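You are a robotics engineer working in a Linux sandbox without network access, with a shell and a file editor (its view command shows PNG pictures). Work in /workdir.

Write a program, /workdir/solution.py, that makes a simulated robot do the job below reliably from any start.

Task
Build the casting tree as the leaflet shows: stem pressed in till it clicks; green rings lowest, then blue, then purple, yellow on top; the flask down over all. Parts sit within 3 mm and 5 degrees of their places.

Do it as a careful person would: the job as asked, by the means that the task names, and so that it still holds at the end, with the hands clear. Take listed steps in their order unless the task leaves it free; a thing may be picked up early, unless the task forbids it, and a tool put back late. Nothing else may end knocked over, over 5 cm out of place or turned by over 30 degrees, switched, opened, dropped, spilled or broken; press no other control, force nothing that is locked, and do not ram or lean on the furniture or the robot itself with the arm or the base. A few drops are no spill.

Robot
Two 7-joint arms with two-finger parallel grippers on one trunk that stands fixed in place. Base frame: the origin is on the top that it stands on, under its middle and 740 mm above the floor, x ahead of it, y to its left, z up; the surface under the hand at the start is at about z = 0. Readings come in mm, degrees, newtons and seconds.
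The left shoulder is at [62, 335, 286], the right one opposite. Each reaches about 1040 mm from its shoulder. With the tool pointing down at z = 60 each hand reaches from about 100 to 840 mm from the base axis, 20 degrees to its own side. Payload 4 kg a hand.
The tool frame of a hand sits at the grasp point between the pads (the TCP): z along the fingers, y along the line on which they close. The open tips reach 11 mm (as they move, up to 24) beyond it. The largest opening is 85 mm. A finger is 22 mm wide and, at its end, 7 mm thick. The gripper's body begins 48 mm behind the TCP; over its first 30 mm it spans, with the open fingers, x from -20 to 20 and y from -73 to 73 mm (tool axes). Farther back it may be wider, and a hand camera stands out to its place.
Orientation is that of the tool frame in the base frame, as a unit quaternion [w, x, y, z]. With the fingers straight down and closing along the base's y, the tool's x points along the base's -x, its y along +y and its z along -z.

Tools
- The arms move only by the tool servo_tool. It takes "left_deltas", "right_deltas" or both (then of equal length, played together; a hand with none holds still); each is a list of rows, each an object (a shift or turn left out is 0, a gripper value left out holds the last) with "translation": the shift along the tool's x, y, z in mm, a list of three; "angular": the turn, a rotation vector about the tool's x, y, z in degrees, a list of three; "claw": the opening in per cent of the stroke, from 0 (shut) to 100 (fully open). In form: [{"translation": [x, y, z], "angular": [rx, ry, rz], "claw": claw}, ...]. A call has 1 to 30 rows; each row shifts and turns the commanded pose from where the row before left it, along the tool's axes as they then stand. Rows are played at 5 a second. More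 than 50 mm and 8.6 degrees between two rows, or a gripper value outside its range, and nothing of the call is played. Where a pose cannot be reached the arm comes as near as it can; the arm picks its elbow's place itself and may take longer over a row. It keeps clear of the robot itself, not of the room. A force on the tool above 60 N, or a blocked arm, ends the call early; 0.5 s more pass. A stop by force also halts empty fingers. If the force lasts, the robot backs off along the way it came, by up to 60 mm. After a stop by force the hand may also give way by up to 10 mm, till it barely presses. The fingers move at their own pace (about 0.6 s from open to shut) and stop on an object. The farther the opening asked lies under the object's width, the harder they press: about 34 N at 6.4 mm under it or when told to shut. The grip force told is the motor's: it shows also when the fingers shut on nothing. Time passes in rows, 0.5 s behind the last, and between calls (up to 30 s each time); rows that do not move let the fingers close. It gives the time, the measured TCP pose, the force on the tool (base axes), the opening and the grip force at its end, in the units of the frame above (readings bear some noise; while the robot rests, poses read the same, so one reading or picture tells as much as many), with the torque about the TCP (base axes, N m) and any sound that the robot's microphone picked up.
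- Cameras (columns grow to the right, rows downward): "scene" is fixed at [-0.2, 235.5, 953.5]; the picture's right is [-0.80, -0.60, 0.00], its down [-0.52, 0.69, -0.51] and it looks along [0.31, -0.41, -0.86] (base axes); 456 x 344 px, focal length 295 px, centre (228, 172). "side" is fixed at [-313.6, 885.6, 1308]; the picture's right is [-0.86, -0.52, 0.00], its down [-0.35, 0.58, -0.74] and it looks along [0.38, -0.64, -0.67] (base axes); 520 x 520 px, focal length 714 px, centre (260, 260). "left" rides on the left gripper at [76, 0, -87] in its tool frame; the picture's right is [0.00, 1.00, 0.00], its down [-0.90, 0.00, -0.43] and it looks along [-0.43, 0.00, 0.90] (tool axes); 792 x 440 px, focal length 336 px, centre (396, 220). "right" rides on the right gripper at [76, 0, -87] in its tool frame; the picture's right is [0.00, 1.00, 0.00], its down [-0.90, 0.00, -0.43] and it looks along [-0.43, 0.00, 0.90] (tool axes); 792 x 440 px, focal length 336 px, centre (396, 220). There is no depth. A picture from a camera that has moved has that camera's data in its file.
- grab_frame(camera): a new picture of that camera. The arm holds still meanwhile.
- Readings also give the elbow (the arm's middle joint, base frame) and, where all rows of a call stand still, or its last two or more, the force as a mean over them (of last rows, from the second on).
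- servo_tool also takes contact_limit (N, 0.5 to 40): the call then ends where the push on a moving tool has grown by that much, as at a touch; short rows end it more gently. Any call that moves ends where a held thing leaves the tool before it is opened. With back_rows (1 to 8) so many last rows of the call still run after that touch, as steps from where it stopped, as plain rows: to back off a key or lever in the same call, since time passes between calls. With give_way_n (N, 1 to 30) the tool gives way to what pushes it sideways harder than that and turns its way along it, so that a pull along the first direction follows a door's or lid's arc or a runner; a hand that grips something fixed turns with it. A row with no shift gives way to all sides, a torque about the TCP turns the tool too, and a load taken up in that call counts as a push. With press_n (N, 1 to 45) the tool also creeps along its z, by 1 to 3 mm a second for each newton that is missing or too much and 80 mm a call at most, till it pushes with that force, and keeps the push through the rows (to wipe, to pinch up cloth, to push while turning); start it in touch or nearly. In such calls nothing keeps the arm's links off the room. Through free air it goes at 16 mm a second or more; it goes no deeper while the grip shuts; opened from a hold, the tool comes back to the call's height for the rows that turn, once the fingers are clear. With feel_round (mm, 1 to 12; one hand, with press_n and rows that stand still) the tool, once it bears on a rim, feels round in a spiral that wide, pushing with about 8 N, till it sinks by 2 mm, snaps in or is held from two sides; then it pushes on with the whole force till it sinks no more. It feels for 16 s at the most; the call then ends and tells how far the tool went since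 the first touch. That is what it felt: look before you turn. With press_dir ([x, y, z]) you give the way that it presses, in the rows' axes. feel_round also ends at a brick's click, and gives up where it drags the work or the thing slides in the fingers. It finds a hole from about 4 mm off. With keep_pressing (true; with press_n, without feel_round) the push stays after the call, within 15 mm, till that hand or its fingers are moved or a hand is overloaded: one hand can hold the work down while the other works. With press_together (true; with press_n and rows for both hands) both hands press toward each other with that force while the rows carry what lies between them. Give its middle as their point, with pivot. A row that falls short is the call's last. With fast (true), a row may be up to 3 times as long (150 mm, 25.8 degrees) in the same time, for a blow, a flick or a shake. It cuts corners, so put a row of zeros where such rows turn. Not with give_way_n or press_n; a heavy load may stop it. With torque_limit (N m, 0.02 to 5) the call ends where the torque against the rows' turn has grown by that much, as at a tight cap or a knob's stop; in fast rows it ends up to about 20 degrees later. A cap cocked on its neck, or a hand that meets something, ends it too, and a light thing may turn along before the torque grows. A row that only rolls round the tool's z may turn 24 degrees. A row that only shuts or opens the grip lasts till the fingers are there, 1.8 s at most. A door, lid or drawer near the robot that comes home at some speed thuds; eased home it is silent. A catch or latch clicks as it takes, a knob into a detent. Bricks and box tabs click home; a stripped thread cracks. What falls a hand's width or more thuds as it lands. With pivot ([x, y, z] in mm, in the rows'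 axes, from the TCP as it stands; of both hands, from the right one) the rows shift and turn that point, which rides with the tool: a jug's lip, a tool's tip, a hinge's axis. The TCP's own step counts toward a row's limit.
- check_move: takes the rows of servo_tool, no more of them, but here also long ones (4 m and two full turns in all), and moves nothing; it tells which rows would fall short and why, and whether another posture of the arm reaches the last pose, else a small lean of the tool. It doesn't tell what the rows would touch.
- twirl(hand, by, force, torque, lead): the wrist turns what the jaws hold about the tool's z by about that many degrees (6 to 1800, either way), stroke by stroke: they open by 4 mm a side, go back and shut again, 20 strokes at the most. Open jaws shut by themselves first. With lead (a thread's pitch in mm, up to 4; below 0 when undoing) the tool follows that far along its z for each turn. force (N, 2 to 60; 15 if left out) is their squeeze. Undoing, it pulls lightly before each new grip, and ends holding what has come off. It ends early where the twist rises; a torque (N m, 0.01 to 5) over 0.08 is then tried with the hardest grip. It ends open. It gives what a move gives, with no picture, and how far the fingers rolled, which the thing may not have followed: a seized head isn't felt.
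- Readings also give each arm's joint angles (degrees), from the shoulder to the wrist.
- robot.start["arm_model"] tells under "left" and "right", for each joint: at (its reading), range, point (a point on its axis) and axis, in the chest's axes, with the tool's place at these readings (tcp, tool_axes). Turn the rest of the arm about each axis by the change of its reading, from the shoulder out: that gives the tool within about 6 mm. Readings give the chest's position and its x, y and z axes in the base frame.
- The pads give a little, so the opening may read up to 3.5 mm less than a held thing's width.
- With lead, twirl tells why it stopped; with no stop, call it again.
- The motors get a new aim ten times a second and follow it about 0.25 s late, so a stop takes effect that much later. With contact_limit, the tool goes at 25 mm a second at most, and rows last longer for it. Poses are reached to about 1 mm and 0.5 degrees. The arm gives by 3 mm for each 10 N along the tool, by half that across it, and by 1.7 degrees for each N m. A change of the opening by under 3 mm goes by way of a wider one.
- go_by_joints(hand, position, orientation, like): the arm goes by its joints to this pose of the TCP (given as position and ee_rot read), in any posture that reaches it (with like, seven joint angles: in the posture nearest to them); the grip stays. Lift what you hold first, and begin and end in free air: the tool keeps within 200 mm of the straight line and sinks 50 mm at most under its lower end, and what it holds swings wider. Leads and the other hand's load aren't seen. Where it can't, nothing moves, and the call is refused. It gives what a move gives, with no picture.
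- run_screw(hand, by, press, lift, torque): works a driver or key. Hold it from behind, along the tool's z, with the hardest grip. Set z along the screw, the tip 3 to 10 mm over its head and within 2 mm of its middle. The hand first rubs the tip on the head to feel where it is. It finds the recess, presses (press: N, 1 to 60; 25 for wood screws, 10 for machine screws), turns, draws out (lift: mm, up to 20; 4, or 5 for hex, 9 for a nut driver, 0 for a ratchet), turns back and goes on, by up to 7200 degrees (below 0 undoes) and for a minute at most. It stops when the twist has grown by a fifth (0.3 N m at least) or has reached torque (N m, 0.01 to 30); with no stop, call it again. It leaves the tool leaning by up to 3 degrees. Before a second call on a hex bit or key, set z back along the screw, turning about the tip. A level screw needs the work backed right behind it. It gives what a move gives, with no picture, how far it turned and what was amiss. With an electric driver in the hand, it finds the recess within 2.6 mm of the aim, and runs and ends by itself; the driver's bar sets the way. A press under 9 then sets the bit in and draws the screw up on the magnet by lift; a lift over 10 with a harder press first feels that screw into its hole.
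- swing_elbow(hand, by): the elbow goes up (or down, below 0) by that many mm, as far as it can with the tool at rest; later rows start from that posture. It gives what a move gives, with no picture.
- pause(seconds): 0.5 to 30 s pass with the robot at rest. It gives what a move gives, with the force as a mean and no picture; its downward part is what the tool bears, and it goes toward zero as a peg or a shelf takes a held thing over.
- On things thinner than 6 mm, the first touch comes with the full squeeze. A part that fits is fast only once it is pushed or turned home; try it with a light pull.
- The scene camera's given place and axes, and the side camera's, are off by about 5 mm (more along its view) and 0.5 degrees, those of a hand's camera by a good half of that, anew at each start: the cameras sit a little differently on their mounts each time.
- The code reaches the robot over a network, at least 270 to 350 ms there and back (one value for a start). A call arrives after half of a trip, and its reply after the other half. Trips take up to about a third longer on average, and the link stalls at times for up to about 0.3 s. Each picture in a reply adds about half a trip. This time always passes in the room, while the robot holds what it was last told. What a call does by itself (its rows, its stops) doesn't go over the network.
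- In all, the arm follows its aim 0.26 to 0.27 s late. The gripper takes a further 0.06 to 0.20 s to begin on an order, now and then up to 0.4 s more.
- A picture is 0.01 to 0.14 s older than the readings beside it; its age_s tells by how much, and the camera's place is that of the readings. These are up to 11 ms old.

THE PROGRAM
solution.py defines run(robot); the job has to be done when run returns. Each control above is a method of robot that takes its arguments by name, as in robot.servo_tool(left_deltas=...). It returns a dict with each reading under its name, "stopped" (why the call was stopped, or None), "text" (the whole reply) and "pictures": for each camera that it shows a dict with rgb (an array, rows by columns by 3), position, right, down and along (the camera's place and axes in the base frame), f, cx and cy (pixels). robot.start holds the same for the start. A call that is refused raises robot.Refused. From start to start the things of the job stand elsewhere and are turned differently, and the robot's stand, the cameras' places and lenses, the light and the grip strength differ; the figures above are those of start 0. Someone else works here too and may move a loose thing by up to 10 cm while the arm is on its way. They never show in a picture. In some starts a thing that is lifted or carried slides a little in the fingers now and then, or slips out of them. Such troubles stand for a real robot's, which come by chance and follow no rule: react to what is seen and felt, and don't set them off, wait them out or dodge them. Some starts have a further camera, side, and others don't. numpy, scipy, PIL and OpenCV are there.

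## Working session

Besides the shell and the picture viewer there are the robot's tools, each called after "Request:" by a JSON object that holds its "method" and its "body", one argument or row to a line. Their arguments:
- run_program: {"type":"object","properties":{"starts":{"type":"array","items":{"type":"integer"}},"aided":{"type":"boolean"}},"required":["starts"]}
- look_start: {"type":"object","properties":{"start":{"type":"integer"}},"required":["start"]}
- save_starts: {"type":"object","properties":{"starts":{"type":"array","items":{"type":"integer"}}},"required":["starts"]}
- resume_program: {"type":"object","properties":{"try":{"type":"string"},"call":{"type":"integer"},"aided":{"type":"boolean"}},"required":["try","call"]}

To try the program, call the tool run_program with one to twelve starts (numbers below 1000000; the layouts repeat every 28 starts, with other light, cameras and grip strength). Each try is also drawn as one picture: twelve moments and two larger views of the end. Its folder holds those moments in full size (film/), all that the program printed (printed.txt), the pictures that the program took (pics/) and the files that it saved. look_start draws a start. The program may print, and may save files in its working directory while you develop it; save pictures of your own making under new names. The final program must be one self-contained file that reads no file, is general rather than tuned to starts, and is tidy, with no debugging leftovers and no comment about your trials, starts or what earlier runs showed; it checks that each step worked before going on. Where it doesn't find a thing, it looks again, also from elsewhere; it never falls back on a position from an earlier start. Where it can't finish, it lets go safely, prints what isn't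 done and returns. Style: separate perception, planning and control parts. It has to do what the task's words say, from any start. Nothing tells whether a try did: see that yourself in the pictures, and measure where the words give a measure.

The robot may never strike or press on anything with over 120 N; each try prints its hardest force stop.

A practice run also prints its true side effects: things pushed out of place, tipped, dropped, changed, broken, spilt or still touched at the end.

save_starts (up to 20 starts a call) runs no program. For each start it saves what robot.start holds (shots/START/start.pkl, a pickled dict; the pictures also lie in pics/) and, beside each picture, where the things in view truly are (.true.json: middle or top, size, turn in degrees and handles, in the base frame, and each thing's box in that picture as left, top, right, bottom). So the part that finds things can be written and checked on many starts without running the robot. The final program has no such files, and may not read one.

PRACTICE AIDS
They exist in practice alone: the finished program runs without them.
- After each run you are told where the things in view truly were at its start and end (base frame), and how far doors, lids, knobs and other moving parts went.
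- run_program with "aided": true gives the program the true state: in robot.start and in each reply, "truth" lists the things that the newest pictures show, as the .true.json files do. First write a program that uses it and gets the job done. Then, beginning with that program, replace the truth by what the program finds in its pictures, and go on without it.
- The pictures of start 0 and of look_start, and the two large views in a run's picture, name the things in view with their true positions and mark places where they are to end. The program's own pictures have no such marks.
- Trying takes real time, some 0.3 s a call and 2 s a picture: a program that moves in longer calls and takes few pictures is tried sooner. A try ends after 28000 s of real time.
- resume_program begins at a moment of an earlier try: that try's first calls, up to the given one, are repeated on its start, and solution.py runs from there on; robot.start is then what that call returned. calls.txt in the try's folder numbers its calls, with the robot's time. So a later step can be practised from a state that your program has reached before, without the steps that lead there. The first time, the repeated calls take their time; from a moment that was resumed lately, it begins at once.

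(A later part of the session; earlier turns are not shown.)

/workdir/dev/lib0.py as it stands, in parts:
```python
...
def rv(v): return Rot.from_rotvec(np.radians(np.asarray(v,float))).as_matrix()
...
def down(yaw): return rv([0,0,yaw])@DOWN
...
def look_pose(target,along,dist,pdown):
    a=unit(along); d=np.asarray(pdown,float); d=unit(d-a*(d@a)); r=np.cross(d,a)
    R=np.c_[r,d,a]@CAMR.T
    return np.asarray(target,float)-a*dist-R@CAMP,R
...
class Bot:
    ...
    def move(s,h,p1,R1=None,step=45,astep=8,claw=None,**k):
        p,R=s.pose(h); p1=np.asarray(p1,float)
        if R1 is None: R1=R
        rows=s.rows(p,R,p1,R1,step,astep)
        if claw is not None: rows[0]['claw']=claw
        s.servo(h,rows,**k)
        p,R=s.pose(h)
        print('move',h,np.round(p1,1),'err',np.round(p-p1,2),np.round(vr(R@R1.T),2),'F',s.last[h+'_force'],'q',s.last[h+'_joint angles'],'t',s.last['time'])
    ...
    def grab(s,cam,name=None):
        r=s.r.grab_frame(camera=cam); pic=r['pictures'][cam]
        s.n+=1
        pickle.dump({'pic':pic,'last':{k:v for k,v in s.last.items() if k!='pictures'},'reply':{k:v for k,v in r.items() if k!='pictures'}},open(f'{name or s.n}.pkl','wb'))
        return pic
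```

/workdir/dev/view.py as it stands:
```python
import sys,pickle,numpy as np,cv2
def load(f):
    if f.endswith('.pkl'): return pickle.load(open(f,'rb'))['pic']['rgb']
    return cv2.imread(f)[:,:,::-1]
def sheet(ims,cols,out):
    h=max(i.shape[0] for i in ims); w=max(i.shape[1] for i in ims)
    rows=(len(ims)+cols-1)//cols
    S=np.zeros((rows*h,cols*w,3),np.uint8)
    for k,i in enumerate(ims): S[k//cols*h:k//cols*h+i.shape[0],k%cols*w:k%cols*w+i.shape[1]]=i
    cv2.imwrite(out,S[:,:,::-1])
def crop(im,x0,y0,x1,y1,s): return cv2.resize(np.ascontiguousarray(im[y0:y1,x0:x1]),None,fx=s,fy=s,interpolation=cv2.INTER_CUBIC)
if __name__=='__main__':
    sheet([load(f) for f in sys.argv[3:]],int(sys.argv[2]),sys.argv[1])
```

View /workdir/v/a.png

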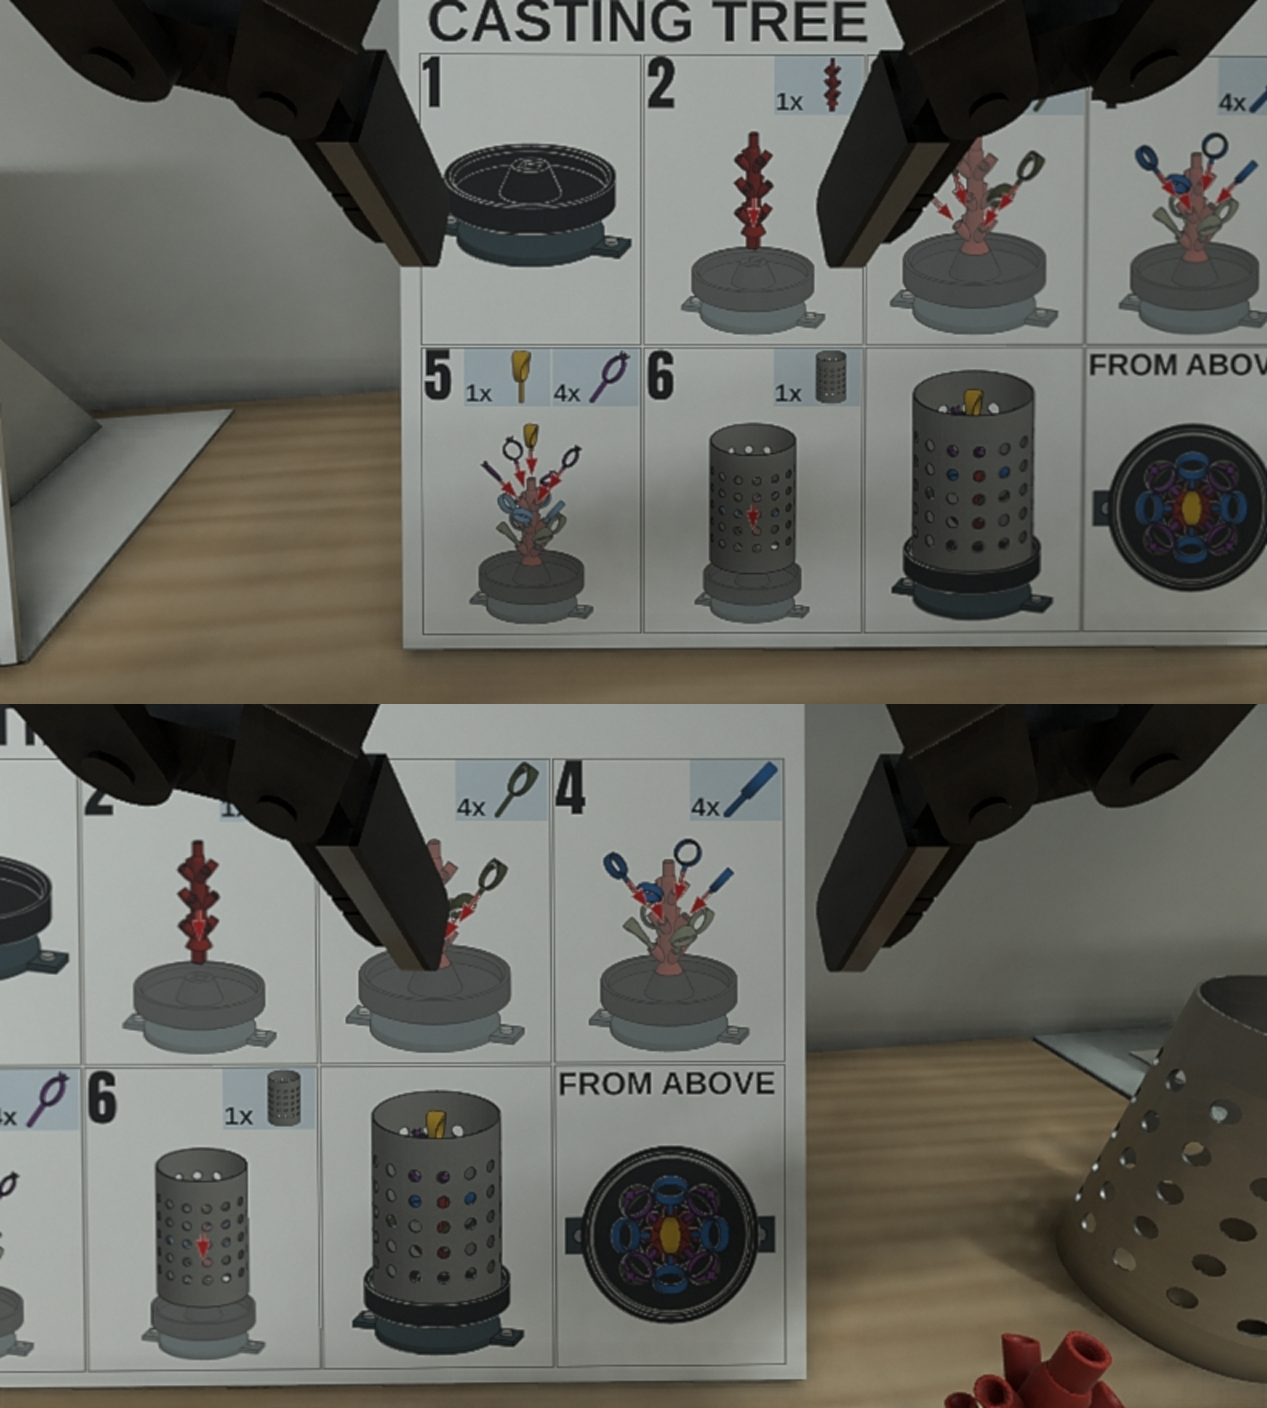

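View /workdir/v/b.png

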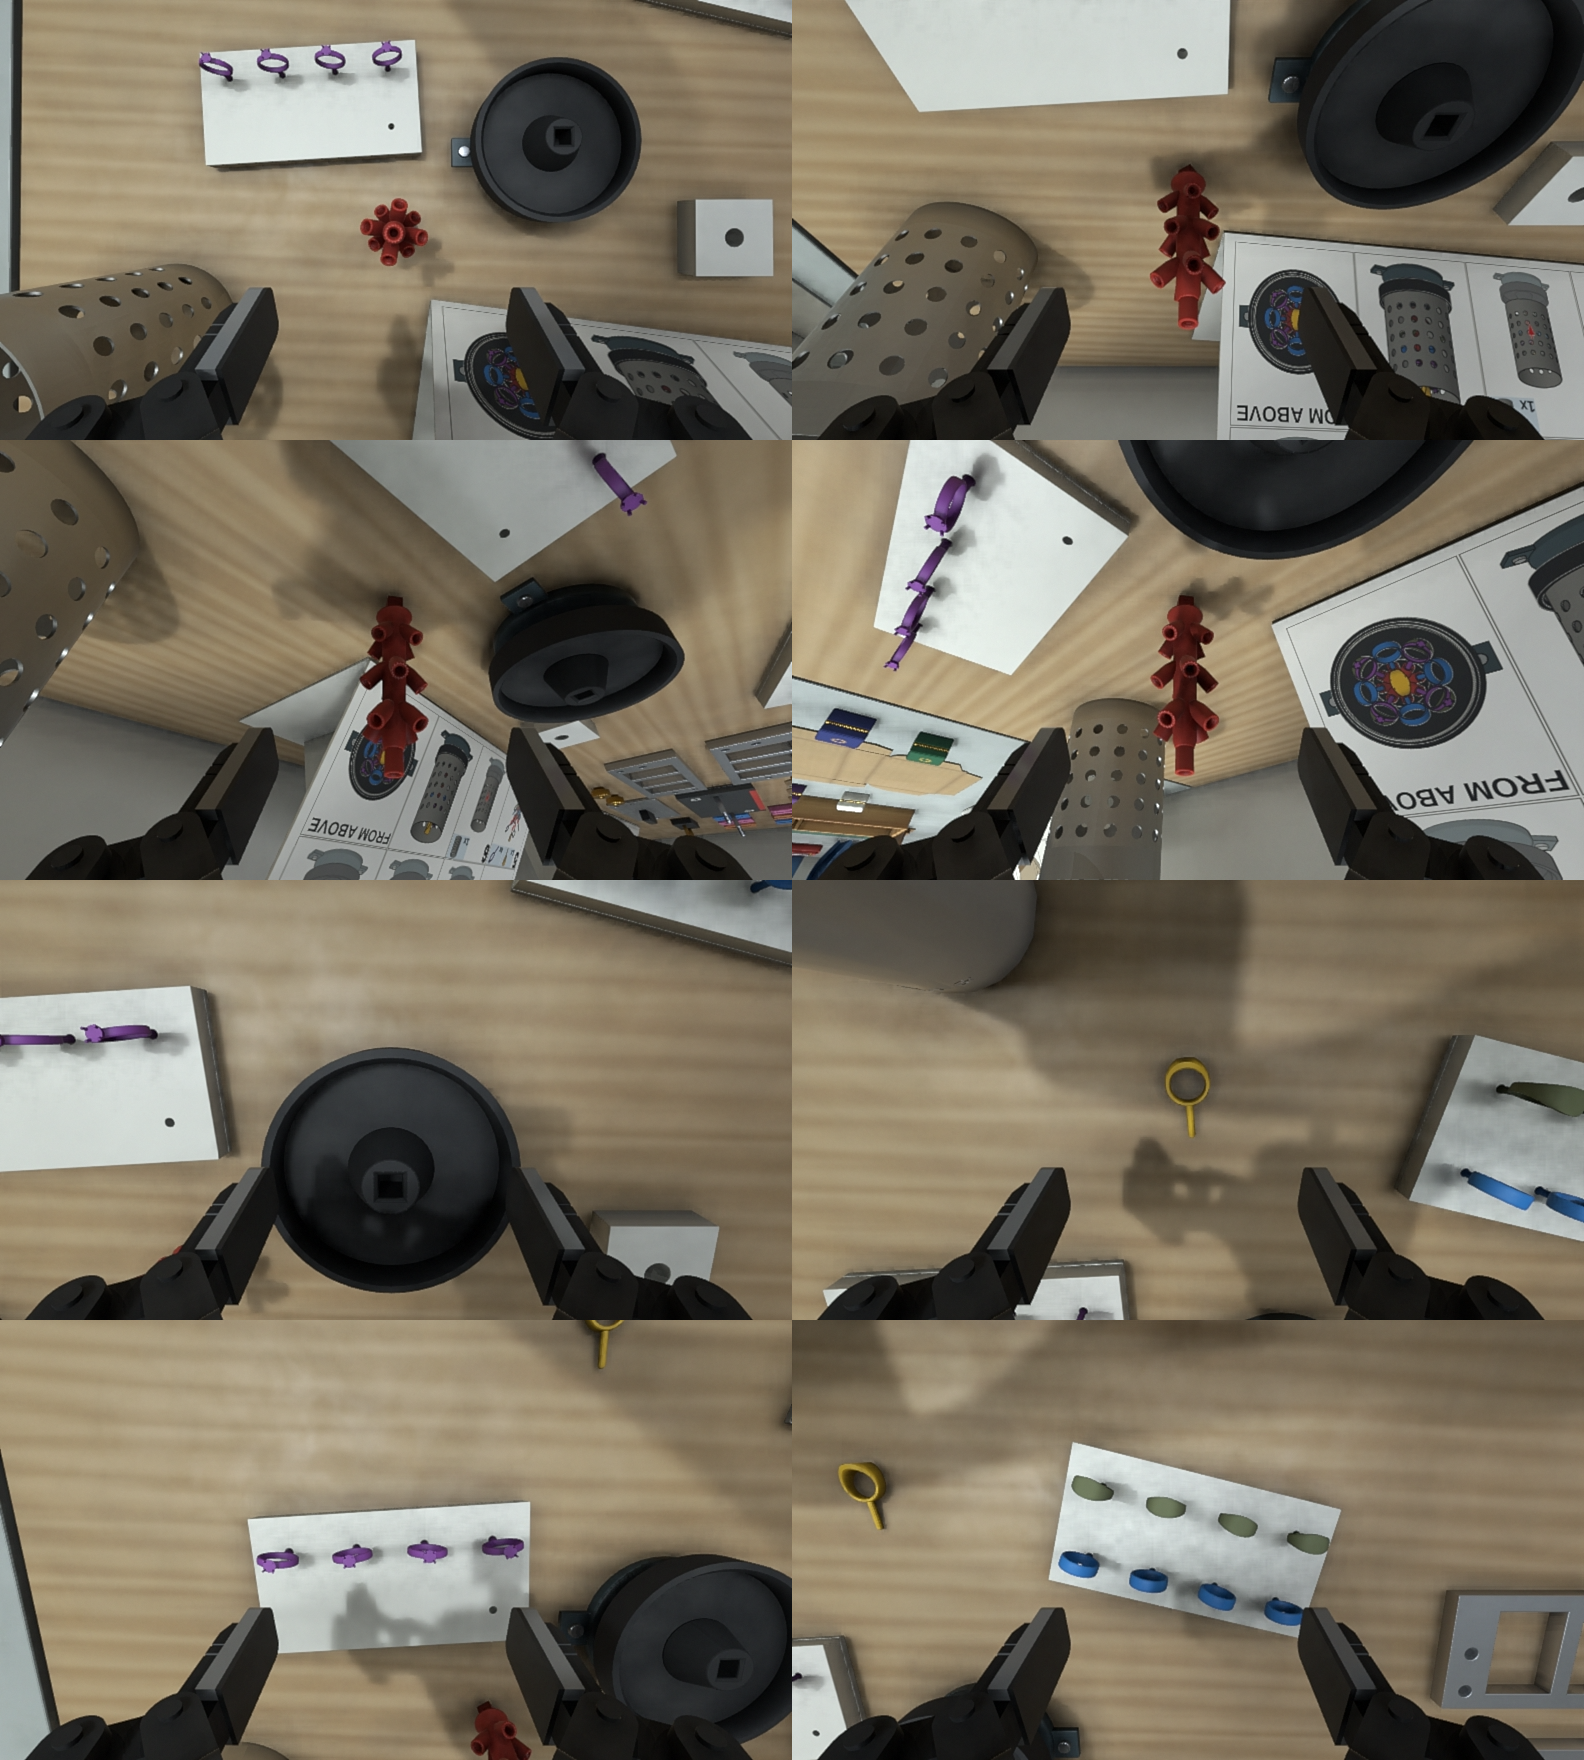

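```bash
cd /workdir; python3 - <<'E'
import json,glob,pickle,collections,numpy as np
c=collections.Counter()
for f in glob.glob('shots/*/pics/*.true.json'):
    for x in json.load(open(f))['things']: c[x['name']]+=1
for f in glob.glob('runs/004_start0/*.pkl'):
    d=pickle.load(open(f,'rb'))
    t=d['reply']['truth']
    for x in (t['things'] if isinstance(t,dict) else t): c['aided '+x['name']]+=1
print(c)
print(d['reply'].keys(), d['reply']['truth'][:2])
from scipy.spatial.transform import Rotation as Rot
for s in range(28):
    st=pickle.load(open(f'shots/{s}/start.pkl','rb'))
    seen={}
    for f in glob.glob(f'shots/{s}/pics/*.true.json'):
        for x in json.load(open(f))['things']: seen[x['name']]=x
    o=[]
    for h in('left','right'):
        q=st[h+'_ee_rot'];R=Rot.from_quat(q[1:]+q[:1]).as_matrix(); P=st['pictures'][h]
        o.append((np.round(R.T@(P['position']-np.array(st[h+'_position'])),1).tolist(),P['f']))
    g=lambda n:([int(v) for v in seen[n]['centre'][:2]]+[int(seen[n]['yaw']),seen[n]['tilt']] if n in seen else None)
    print(s,[int(v) for v in st['left_position']],[int(v) for v in st['right_position']],'side' in st['pictures'],o[0],o[1], st['arm_model']['left']['point'][0],st['arm_model']['right']['point'][0])
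    print('     stem',g('wax stem'),'crest',g('crest ring pattern'),'flask',g('casting flask'),'leaf',g('casting tree leaflet'),'rest',g('stem rest'))
E
```

```text
Counter({'signet ring pattern': 444, 'plain band pattern': 436, 'claw ring pattern': 392, 'crest ring pattern': 112, 'casting flask': 112, 'wax stem': 112, 'casting tree leaflet': 76, 'aided signet ring pattern': 48, 'aided plain band pattern': 48, 'aided claw ring pattern': 30, 'stem rest': 28, 'drilled block': 28, 'thumb nut': 24, 'window frame': 16, 'aided crest ring pattern': 12, 'aided casting flask': 12, 'aided wax stem': 12, 'aided drilled block': 12, 'green case': 8, 'aided stem rest': 8, 'aided casting tree leaflet': 5, 'blue case': 4, 'aided window frame': 3, 'aided green case': 2})
dict_keys(['stopped', 'text', 'taken', 'truth']) [{'name': 'signet ring pattern', 'centre': [184.0, 71.0, 26.0], 'size': [23.0, 11.0, 44.0], 'yaw': -97.0, 'tilt': 0, 'foot_top_z': [4.0, 48.0]}, {'name': 'signet ring pattern', 'centre': [174.0, 30.0, 26.0], 'size': [23.0, 11.0, 44.0], 'yaw': -109.0, 'tilt': 0, 'foot_top_z': [4.0, 48.0]}]
0 [459, 6, 366] [435, -613, 312] True ([77.1, 1.5, -86.0], 335.6) ([76.5, 0.2, -86.6], 335.6) [60.0, 330.0, -128.3] [60.0, -330.0, -128.3]
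     stem [412, -265, -146, 0] crest [161, -209, -85, 83] flask [492, -448, 159, 0] leaf [593, -40, -98, 0] rest None
1 [447, 105, 275] [465, -281, 283] True ([76.5, -1.1, -86.3], 335.6) ([76.3, -0.4, -86.8], 335.6) [60.0, 330.0, -128.3] [60.0, -330.0, -128.3]
     stem [169, -160, -176, 0] crest [371, -160, 95, 83] flask [486, -365, 53, 0] leaf None rest [419, 100, -90, 0]
2 [543, 8, 303] [398, -369, 348] True ([77.5, 1.0, -86.0], 335.6) ([76.9, 0.1, -86.7], 335.6) [60.0, 330.0, -128.3] [60.0, -330.0, -128.3]
     stem [443, -113, -138, 0] crest [453, -189, 1, 83] flask [329, -510, 92, 0] leaf [604, -123, -90, 0] rest None
3 [490, 234, 277] [434, -150, 356] True ([76.5, 1.0, -86.2], 335.6) ([76.3, 0.3, -86.7], 335.6) [60.0, 330.0, -128.3] [60.0, -330.0, -128.3]
     stem [313, 27, -44, 0] crest [597, -273, -22, 83] flask [415, -383, 22, 0] leaf [603, -12, -92, 0] rest [419, 100, -90, 0]
4 [418, 190, 281] [440, -132, 265] True ([77.0, -1.1, -86.0], 335.6) ([76.5, -0.5, -86.6], 335.6) [60.0, 330.0, -128.3] [60.0, -330.0, -128.3]
     stem [453, -105, -156, 0] crest [221, -102, 70, 83] flask [428, -238, 17, 0] leaf [626, -57, -87, 0] rest None
5 [418, 190, 327] [492, -230, 312] True ([75.8, 1.7, -86.1], 335.6) ([76.2, 0.4, -86.8], 335.6) [60.0, 330.0, -128.3] [60.0, -330.0, -128.3]
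     stem [417, 22, 155, 0] crest [269, -141, -97, 83] flask [513, -360, 105, 0] leaf None rest None
6 [402, 221, 300] [427, -169, 276] True ([76.3, 1.1, -86.2], 335.6) ([76.5, 0.6, -86.6], 335.6) [60.0, 330.0, -128.3] [60.0, -330.0, -128.3]
     stem [507, 179, 84, 0] crest [359, 37, -28, 76] flask [433, -306, -95, 0] leaf [616, -74, -86, 0] rest None
7 [438, 321, 270] [359, -112, 361] True ([78.0, -0.7, -86.1], 335.6) ([76.9, -0.3, -86.7], 335.6) [60.0, 330.0, -128.3] [60.0, -330.0, -128.3]
     stem [387, -40, 176, 0] crest [42, -136, -105, 83] flask [385, -258, 157, 0] leaf [546, 133, -91, 0] rest None
8 [535, 406, 304] [433, -152, 269] True ([75.0, -0.8, -86.4], 335.6) ([75.7, -0.6, -86.8], 335.6) [60.0, 330.0, -128.3] [60.0, -330.0, -128.3]
     stem [154, 70, 26, 0] crest [235, -3, -99, 83] flask [441, -127, 59, 0] leaf [623, -50, -90, 0] rest None
9 [437, 323, 349] [447, -105, 279] True ([77.6, 0.7, -86.2], 335.6) ([76.6, 0.2, -86.8], 335.6) [60.0, 330.0, -128.3] [60.0, -330.0, -128.3]
     stem [387, -96, 28, 0] crest [180, -19, -83, 83] flask [389, -244, -152, 0] leaf [573, -50, -90, 0] rest None
10 [535, 451, 301] [374, -34, 352] True ([76.9, 0.8, -86.6], 335.6) ([76.6, 0.5, -86.7], 335.6) [60.0, 330.0, -128.3] [60.0, -330.0, -128.3]
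     stem [58, 91, -8, 0] crest [113, 13, 71, 83] flask [390, -183, -103, 0] leaf None rest None
11 [428, 166, 260] [475, -262, 289] True ([77.9, -0.4, -86.2], 335.6) ([77.0, -0.2, -86.4], 335.6) [60.0, 330.0, -128.3] [60.0, -330.0, -128.3]
     stem [216, -76, 161, 0] crest [479, -53, -166, 83] flask [410, -185, -13, 0] leaf None rest [419, 100, -90, 0]
12 [455, 62, 366] [441, -316, 289] True ([75.3, -0.3, -86.3], 335.6) ([75.9, -0.2, -86.8], 335.6) [60.0, 330.0, -128.3] [60.0, -330.0, -128.3]
     stem [255, -110, -67, 0] crest [446, -202, 57, 83] flask [551, -449, -11, 0] leaf None rest None
13 [415, 196, 351] [419, -189, 328] True ([77.3, 0.3, -86.2], 335.6) ([76.7, 0.1, -86.9], 335.6) [60.0, 330.0, -128.3] [60.0, -330.0, -128.3]
     stem [248, -42, 147, 0] crest [434, -164, 59, 83] flask [469, -351, 34, 0] leaf [593, -15, -88, 0] rest None
14 [457, 293, 333] [449, -95, 302] True ([74.7, -0.3, -86.2], 335.6) ([75.9, 0.0, -86.9], 335.6) [60.0, 330.0, -128.3] [60.0, -330.0, -128.3]
     stem [181, -58, -45, 0] crest [169, -175, 131, 83] flask [452, -262, -151, 0] leaf [587, 163, -90, 0] rest None
15 [392, 376, 298] [376, -13, 261] True ([76.5, -1.6, -86.0], 335.6) ([76.9, -1.0, -86.7], 335.6) [60.0, 330.0, -128.3] [60.0, -330.0, -128.3]
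     stem [348, -62, 110, 0] crest [224, -244, 26, 83] flask [429, -235, -161, 0] leaf [616, 30, -91, 0] rest None
16 [451, 87, 271] [409, -209, 363] True ([76.6, -0.9, -86.2], 335.6) ([76.4, -0.0, -86.7], 335.6) [60.0, 330.0, -128.3] [60.0, -330.0, -128.3]
     stem [249, -74, -155, 0] crest [436, -248, 1, 83] flask [536, -370, -179, 0] leaf [597, -26, -87, 0] rest [419, 100, -90, 0]
17 [453, 74, 367] [466, -279, 329] True ([75.0, -1.2, -85.9], 335.6) ([75.9, -0.4, -86.6], 335.6) [60.0, 330.0, -128.3] [60.0, -330.0, -128.3]
     stem [361, -309, 40, 0] crest [469, -139, 51, 83] flask [441, -433, 116, 0] leaf [631, -160, -90, 0] rest None
18 [417, 192, 320] [450, -91, 301] True ([76.9, -1.0, -86.5], 335.6) ([76.6, -0.7, -86.9], 335.6) [60.0, 330.0, -128.3] [60.0, -330.0, -128.3]
     stem [109, 2, -56, 0] crest [325, 25, -62, 83] flask [337, -398, -77, 0] leaf [497, -54, -91, 0] rest None
19 [401, 223, 329] [486, -243, 264] True ([76.1, 1.3, -86.1], 335.6) ([75.8, 0.6, -86.7], 335.6) [60.0, 330.0, -128.3] [60.0, -330.0, -128.3]
     stem [454, -37, 143, 0] crest [442, -157, 149, 83] flask [491, -314, 98, 0] leaf None rest None
20 [434, 149, 354] [486, -243, 281] True ([76.0, -1.5, -86.4], 335.6) ([76.5, -0.5, -86.6], 335.6) [60.0, 330.0, -128.3] [60.0, -330.0, -128.3]
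     stem [454, -7, 160, 0] crest [416, -172, -76, 83] flask [514, -357, 58, 0] leaf [628, -35, -91, 0] rest None
21 [403, 220, 336] [443, -121, 339] True ([76.1, 1.1, -86.0], 335.6) ([75.9, 0.4, -86.7], 335.6) [60.0, 330.0, -128.3] [60.0, -330.0, -128.3]
     stem [245, -26, -67, 0] crest [203, -104, -99, 83] flask [558, -336, 118, 0] leaf [602, 10, -94, 0] rest None
22 [455, 61, 364] [468, -486, 326] True ([77.1, -1.5, -86.0], 335.6) ([76.4, -0.5, -86.6], 335.6) [60.0, 330.0, -128.3] [60.0, -330.0, -128.3]
     stem [247, -106, -116, 0] crest [413, -402, 103, 83] flask [436, -275, 40, 0] leaf None rest None
23 [467, 361, 320] [375, -23, 283] True ([77.7, -0.5, -85.7], 335.6) ([76.7, -0.1, -86.6], 335.6) [60.0, 330.0, -128.3] [60.0, -330.0, -128.3]
     stem [292, 123, 25, 0] crest [161, -47, -162, 83] flask [496, -352, 162, 0] leaf [538, -47, -85, 0] rest [369, 150, -90, 0]
24 [430, 160, 282] [481, -251, 266] True ([77.6, -0.9, -86.2], 335.6) ([76.7, -0.2, -86.5], 335.6) [60.0, 330.0, -128.3] [60.0, -330.0, -128.3]
     stem [209, -120, -138, 0] crest [533, -233, -43, 83] flask [559, -374, 80, 0] leaf None rest [419, 100, -90, 0]
25 [434, 149, 287] [489, -235, 311] True ([76.7, 1.5, -86.0], 335.6) ([76.3, 0.7, -86.5], 335.6) [60.0, 330.0, -128.3] [60.0, -330.0, -128.3]
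     stem [461, -100, 170, 0] crest [444, -195, -117, 83] flask [446, -291, 83, 0] leaf [623, -6, -90, 0] rest [419, 100, -90, 0]
26 [428, 167, 326] [499, -213, 273] True ([77.9, 0.3, -85.9], 335.6) ([76.7, -0.4, -86.7], 335.6) [60.0, 330.0, -128.3] [60.0, -330.0, -128.3]
     stem [333, 120, -71, 0] crest [116, -137, 73, 83] flask [436, -311, -95, 0] leaf [611, 65, -91, 0] rest None
27 [516, 572, 260] [376, 0, 298] True ([77.0, -0.9, -86.3], 335.6) ([76.8, -0.4, -86.9], 335.6) [60.0, 330.0, -128.3] [60.0, -330.0, -128.3]
     stem [231, 114, -141, 0] crest [162, -260, 110, 83] flask [438, -111, -111, 0] leaf None rest None
```

```bash
cd /workdir/runs/004_start0; python3 -c "
import sys; sys.path.insert(0,'../../dev')
from view import *
L=lambda n:load(n+'.pkl')
sheet([crop(L('stem0'),340,170,450,290,5),crop(L('stem2')[::-1,::-1],340,90,460,290,4),crop(L('stem4')[::-1,::-1],340,90,460,290,4),crop(L('base'),330,230,450,350,5),crop(L('crest'),345,160,445,270,5),crop(L('leaf2')[::-1,::-1],350,270,490,400,4.2)],3,'../../v/a.png')
"
```

```text
(no output)
```

View /workdir/v/a.png

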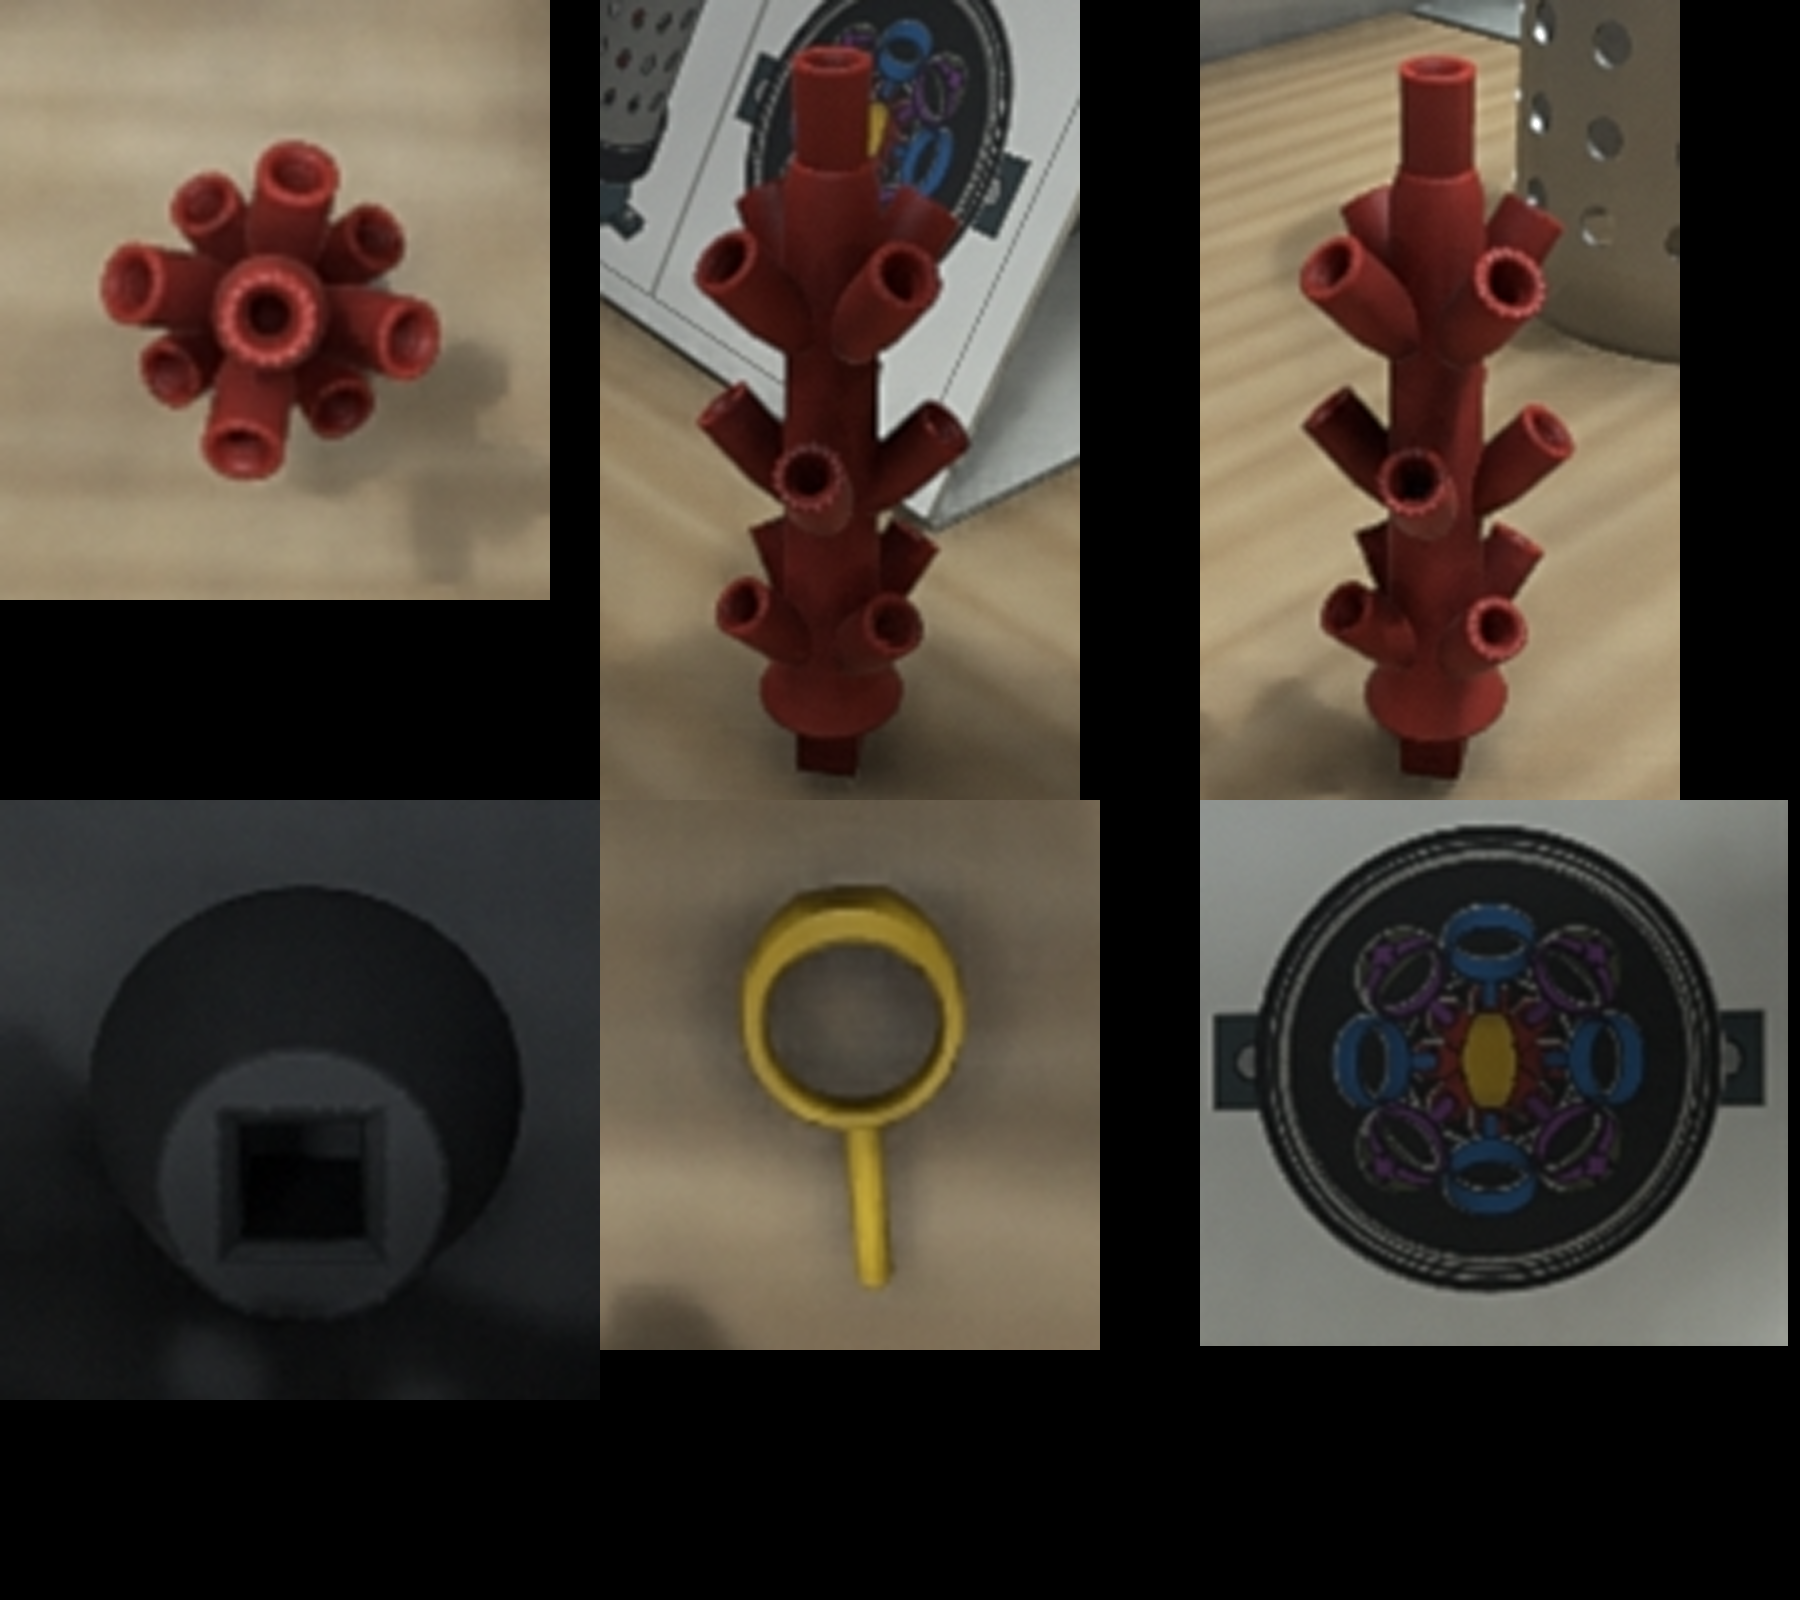

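```bash
cd /workdir/dev; cat > geo.py <<'E'
import numpy as np,pickle
def ray(P,u,v):
    d=P['along']+P['right']*(u-P['cx'])/P['f']+P['down']*(v-P['cy'])/P['f']; return np.array(P['position']),d/np.linalg.norm(d)
def tri(rays):
    A=sum(np.eye(3)-np.outer(d,d) for o,d in rays); b=sum((np.eye(3)-np.outer(d,d))@o for o,d in rays)
    x=np.linalg.solve(A,b); return x,[round(float(np.linalg.norm(np.cross(x-o,d))),2) for o,d in rays]
def L(f): return pickle.load(open(f,'rb'))['pic']
E
python3 -c "
from geo import *
D='../runs/004_start0/'
print(tri([ray(L(D+'base.pkl'),390.5,307),ray(L(D+'stem0.pkl'),562.5,136),ray(L(D+'claw.pkl'),728,349),ray(L(D+'stem1.pkl'),648,126)]))
print(tri([ray(L(D+'stem0.pkl'),393.5,232.5),ray(L(D+'stem1.pkl'),396,323),ray(L(D+'stem2.pkl'),393.5,335),ray(L(D+'stem4.pkl'),392.5,332.5)]))
print(pickle.load(open(D+'base.pkl','rb'))['reply']['taken'])
"
cat > e2.py <<'E'
def run(robot):
    b=Bot(robot)
    b.move('left',[350,250,350],down(0))
    def views(h,T,lst,tag):
        for i,(yaw,tilt,d,dx,dy) in enumerate(lst):
            Rz=rv([0,0,yaw]); al=Rz@np.array([np.sin(np.radians(tilt)),0,-np.cos(np.radians(tilt))])
            p,R=look_pose(np.array(T)+[dx,dy,0],al,d,Rz@[1,0,0])
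            b.move(h,p,R); b.grab(h,f'{tag}{i}')
    lst=[(0,25,380,0,0),(45,25,380,0,0),(90,25,380,0,0),(90,5,380,0,0),(45,0,380,0,0),(0,0,380,0,0),(-45,5,380,0,0),(-45,25,400,0,0),(0,45,400,0,0),(0,25,330,-50,50),(0,25,330,-50,-50)]
    b.move('right',[400,-300,340],down(0))
    views('right',[420,-130,30],lst,'r')
    b.move('right',[300,-400,340],down(0))
    views('left',[420,-60,30],[(-y,t,d,dx,dy) for y,t,d,dx,dy in lst],'l')
    b.move('left',[350,250,350],down(0))
    b.move('right',[342,-147,200],down(0))
    b.move('right',[342,-147,100],down(0),claw=50)
    b.grab('right','b0')
E
cat lib0.py e2.py > ../solution.py
```

```text
(array([ 353.75157719, -151.08944657,   52.88125439]), [0.46, 1.17, 0.49, 0.99])
(array([ 414.35554555, -265.43546854,  119.49009304]), [2.26, 0.64, 1.3, 1.79])
```

Request:
{"method": "run_program", "body": {
  "starts": [0],
  "aided": true
}}

```text
start 0: the program ran to its end; ended at 70 s after 51 calls; force stops 0; side effects: none; picture: runs/005_start0/film.png
truly, at the start (base frame, mm): signet ring pattern middle [184.0, 71.0, 26.0], turned -97.0 degrees; signet ring pattern middle [174.0, 30.0, 26.0], turned -109.0 degrees; signet ring pattern middle [164.0, -11.0, 26.0], turned -101.0 degrees; signet ring pattern middle [154.0, -52.0, 26.0], turned -113.0 degrees; plain band pattern middle [229.0, 60.0, 25.0], turned -97.0 degrees; plain band pattern middle [219.0, 19.0, 25.0], turned -109.0 degrees; plain band pattern middle [209.0, -22.0, 25.0], turned -101.0 degrees; plain band pattern middle [199.0, -63.0, 25.0], turned -113.0 degrees; claw ring pattern middle [285.0, -270.0, 26.0], turned -80.0 degrees; claw ring pattern middle [287.0, -312.0, 26.0], turned -92.0 degrees; crest ring pattern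 middle [161.0, -209.0, 4.0], turned -85.0 degrees; casting flask middle [492.0, -448.0, 76.0], turned 159.0 degrees; wax stem middle [412.0, -265.0, 58.0], turned -146.0 degrees; green case middle [359.0, -655.0, 13.0], turned -87.0 degrees; casting tree leaflet middle [593.0, -40.0, 133.0], turned -98.0 degrees; blue case middle [279.0, -650.0, 13.0], turned -94.0 degrees
truly, at the end (base frame, mm): signet ring pattern middle [184.0, 71.0, 26.0], turned -97.0 degrees; signet ring pattern middle [174.0, 30.0, 26.0], turned -109.0 degrees; signet ring pattern middle [164.0, -11.0, 26.0], turned -101.0 degrees; signet ring pattern middle [154.0, -52.0, 26.0], turned -113.0 degrees; plain band pattern middle [229.0, 60.0, 25.0], turned -97.0 degrees; plain band pattern middle [219.0, 19.0, 25.0], turned -109.0 degrees; plain band pattern middle [209.0, -22.0, 25.0], turned -101.0 degrees; plain band pattern middle [199.0, -63.0, 25.0], turned -113.0 degrees; claw ring pattern middle [285.0, -270.0, 26.0], turned -80.0 degrees; claw ring pattern middle [287.0, -312.0, 26.0], turned -92.0 degrees; claw ring pattern middle [290.0, -354.0, 26.0], turned -84.0 degrees; claw ring pattern middle [292.0, -396.0, 26.0], turned -96.0 degrees; crest ring pattern middle [161.0, -209.0, 4.0], turned -85.0 degrees; casting flask middle [492.0, -448.0, 76.0], turned 159.0 degrees; wax stem middle [412.0, -265.0, 58.0], turned -146.0 degrees; stem rest middle [419.0, 0.0, 9.0], turned -90.0 degrees
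truly, parts that move: mailer left lid wing turns from 90 (shut) to 0 (open) degrees: 0 at the start, 0 to 0 on the way, 0 at the end
1.5] err [ 0.5   0.3  -0.83] [-0.23  0.27  0.  ] F [-0.4, 0.7, -1.1] q [101.6, 51.9, 109.6, 109.3, -47.6, 93.2, -164.5] t 28.8
move right [ 305.9 -180.   241.5] err [0.1  1.   1.47] [ 0.46  0.16 -0.  ] F [0.1, -0.8, -0.1] q [97.7, 44.6, 115.3, 118.7, -39.7, 86.1, -150.4] t 30.8
move right [ 300. -400.  340.] err [ 0.1 -0.3  0.1] [ 0.   -0.46  0.34] F [0.9, -0.7, 0.2] q [88.4, 21.0, 132.2, 109.3, -15.7, 85.1, -132.6] t 33.6
move left [334.8 -60.  286.8] err [-0.07 -0.9  -0.75] [0.12 0.16 0.11] F [-0.1, 0.3, 0.2] q [35.7, 27.6, -30.4, 78.2, 13.4, 78.2, 113.8] t 36.2
move left [3.597e+02 3.000e-01 2.868e+02] err [ 0.67 -0.27  0.15] [-0.1  -0.13 -0.28] F [-0.3, -0.1, 1.1] q [20.0, 25.6, -42.1, 84.4, 17.2, 76.9, 162.0] t 38.9
move left [420.   25.2 286.8] err [-0.2   1.07  1.05] [-0.17  0.08  0.49] F [0.3, -0.2, -0.2] q [5.7, 66.7, -113.0, 79.0, 69.2, 115.5, 175.2] t 41.8
move left [420.  -67.8 300.5] err [ -1.8   83.46 -12.21] [-17.91  -0.3    0.28] F [-0.2, 0.1, 0.1] q [9.1, 66.4, -111.6, 76.3, 70.2, 117.5, 175.4] t 43.4
move left [442.1 -82.1 298.8] err [-9.33 33.53 -4.6 ] [ -7.53  -3.36 -15.21] F [0.3, -0.7, -0.4] q [31.9, 55.6, -58.6, 38.0, 42.5, 117.6, 175.4] t 46.1
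move left [451.3 -60.  298.8] err [-9.6  6.9 -0.7] [ -4.04  -4.45 -33.77] F [-0.1, 0.7, -0.2] q [38.3, 52.9, -15.7, 29.4, 5.4, 117.4, 166.0] t 48.8
move left [425.5 -54.5 300.5] err [0.32 0.82 0.39] [-0.12  0.13  0.42] F [0.8, -0.8, -0.4] q [30.3, 33.1, -8.0, 66.0, -16.1, 84.1, 99.6] t 52.2
move left [ 353.8 -126.2  305. ] err [-2.16 -0.66 -0.67] [ 0.21 -0.08 -0.23] F [0.0, 0.3, 0.9] q [56.2, 33.1, -2.0, 61.5, 0.9, 85.6, 77.3] t 54.5
move left [237.9 -60.  256.3] err [ 0.38  0.5  -0.65] [-0.23  0.13 -0.04] F [0.1, 0.1, 0.5] q [70.9, 16.4, -10.3, 100.8, 25.3, 61.9, 87.5] t 57.4
move left [305.9 -10.  241.5] err [ 1.4  -1.    1.37] [ 0.23 -0.3  -0.23] F [-0.3, 0.0, -1.0] q [41.2, 20.1, -17.3, 95.2, 6.4, 65.9, 120.1] t 59.5
move left [ 305.9 -110.   241.5] err [-0.3   0.7  -1.53] [ 0.23 -0.07  0.23] F [-0.2, -0.1, -0.2] q [49.9, 31.0, -17.7, 78.8, 9.3, 72.0, 111.6] t 61.6
move left [350. 250. 350.] err [ 0.6  0.8 -0.1] [-0.23  0.11  0.  ] F [-0.2, 0.6, 0.6] q [8.7, -1.1, -5.9, 99.7, -0.4, 81.5, 165.4] t 65.7
move right [ 342. -147.  200.] err [-0.7  0.1 -0.8] [0.   0.23 0.23] F [0.2, -0.3, -0.4] q [92.3, 46.3, 101.3, 117.0, -46.1, 79.3, -155.0] t 68.1
move right [ 342. -147.  100.] err [ 0.1 -0.5 -0.2] [-0.23 -0.11 -0.23] F [0.1, 0.6, -0.4] q [85.7, 53.9, 88.2, 125.6, -59.9, 68.5, -146.7] t 69.6
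```

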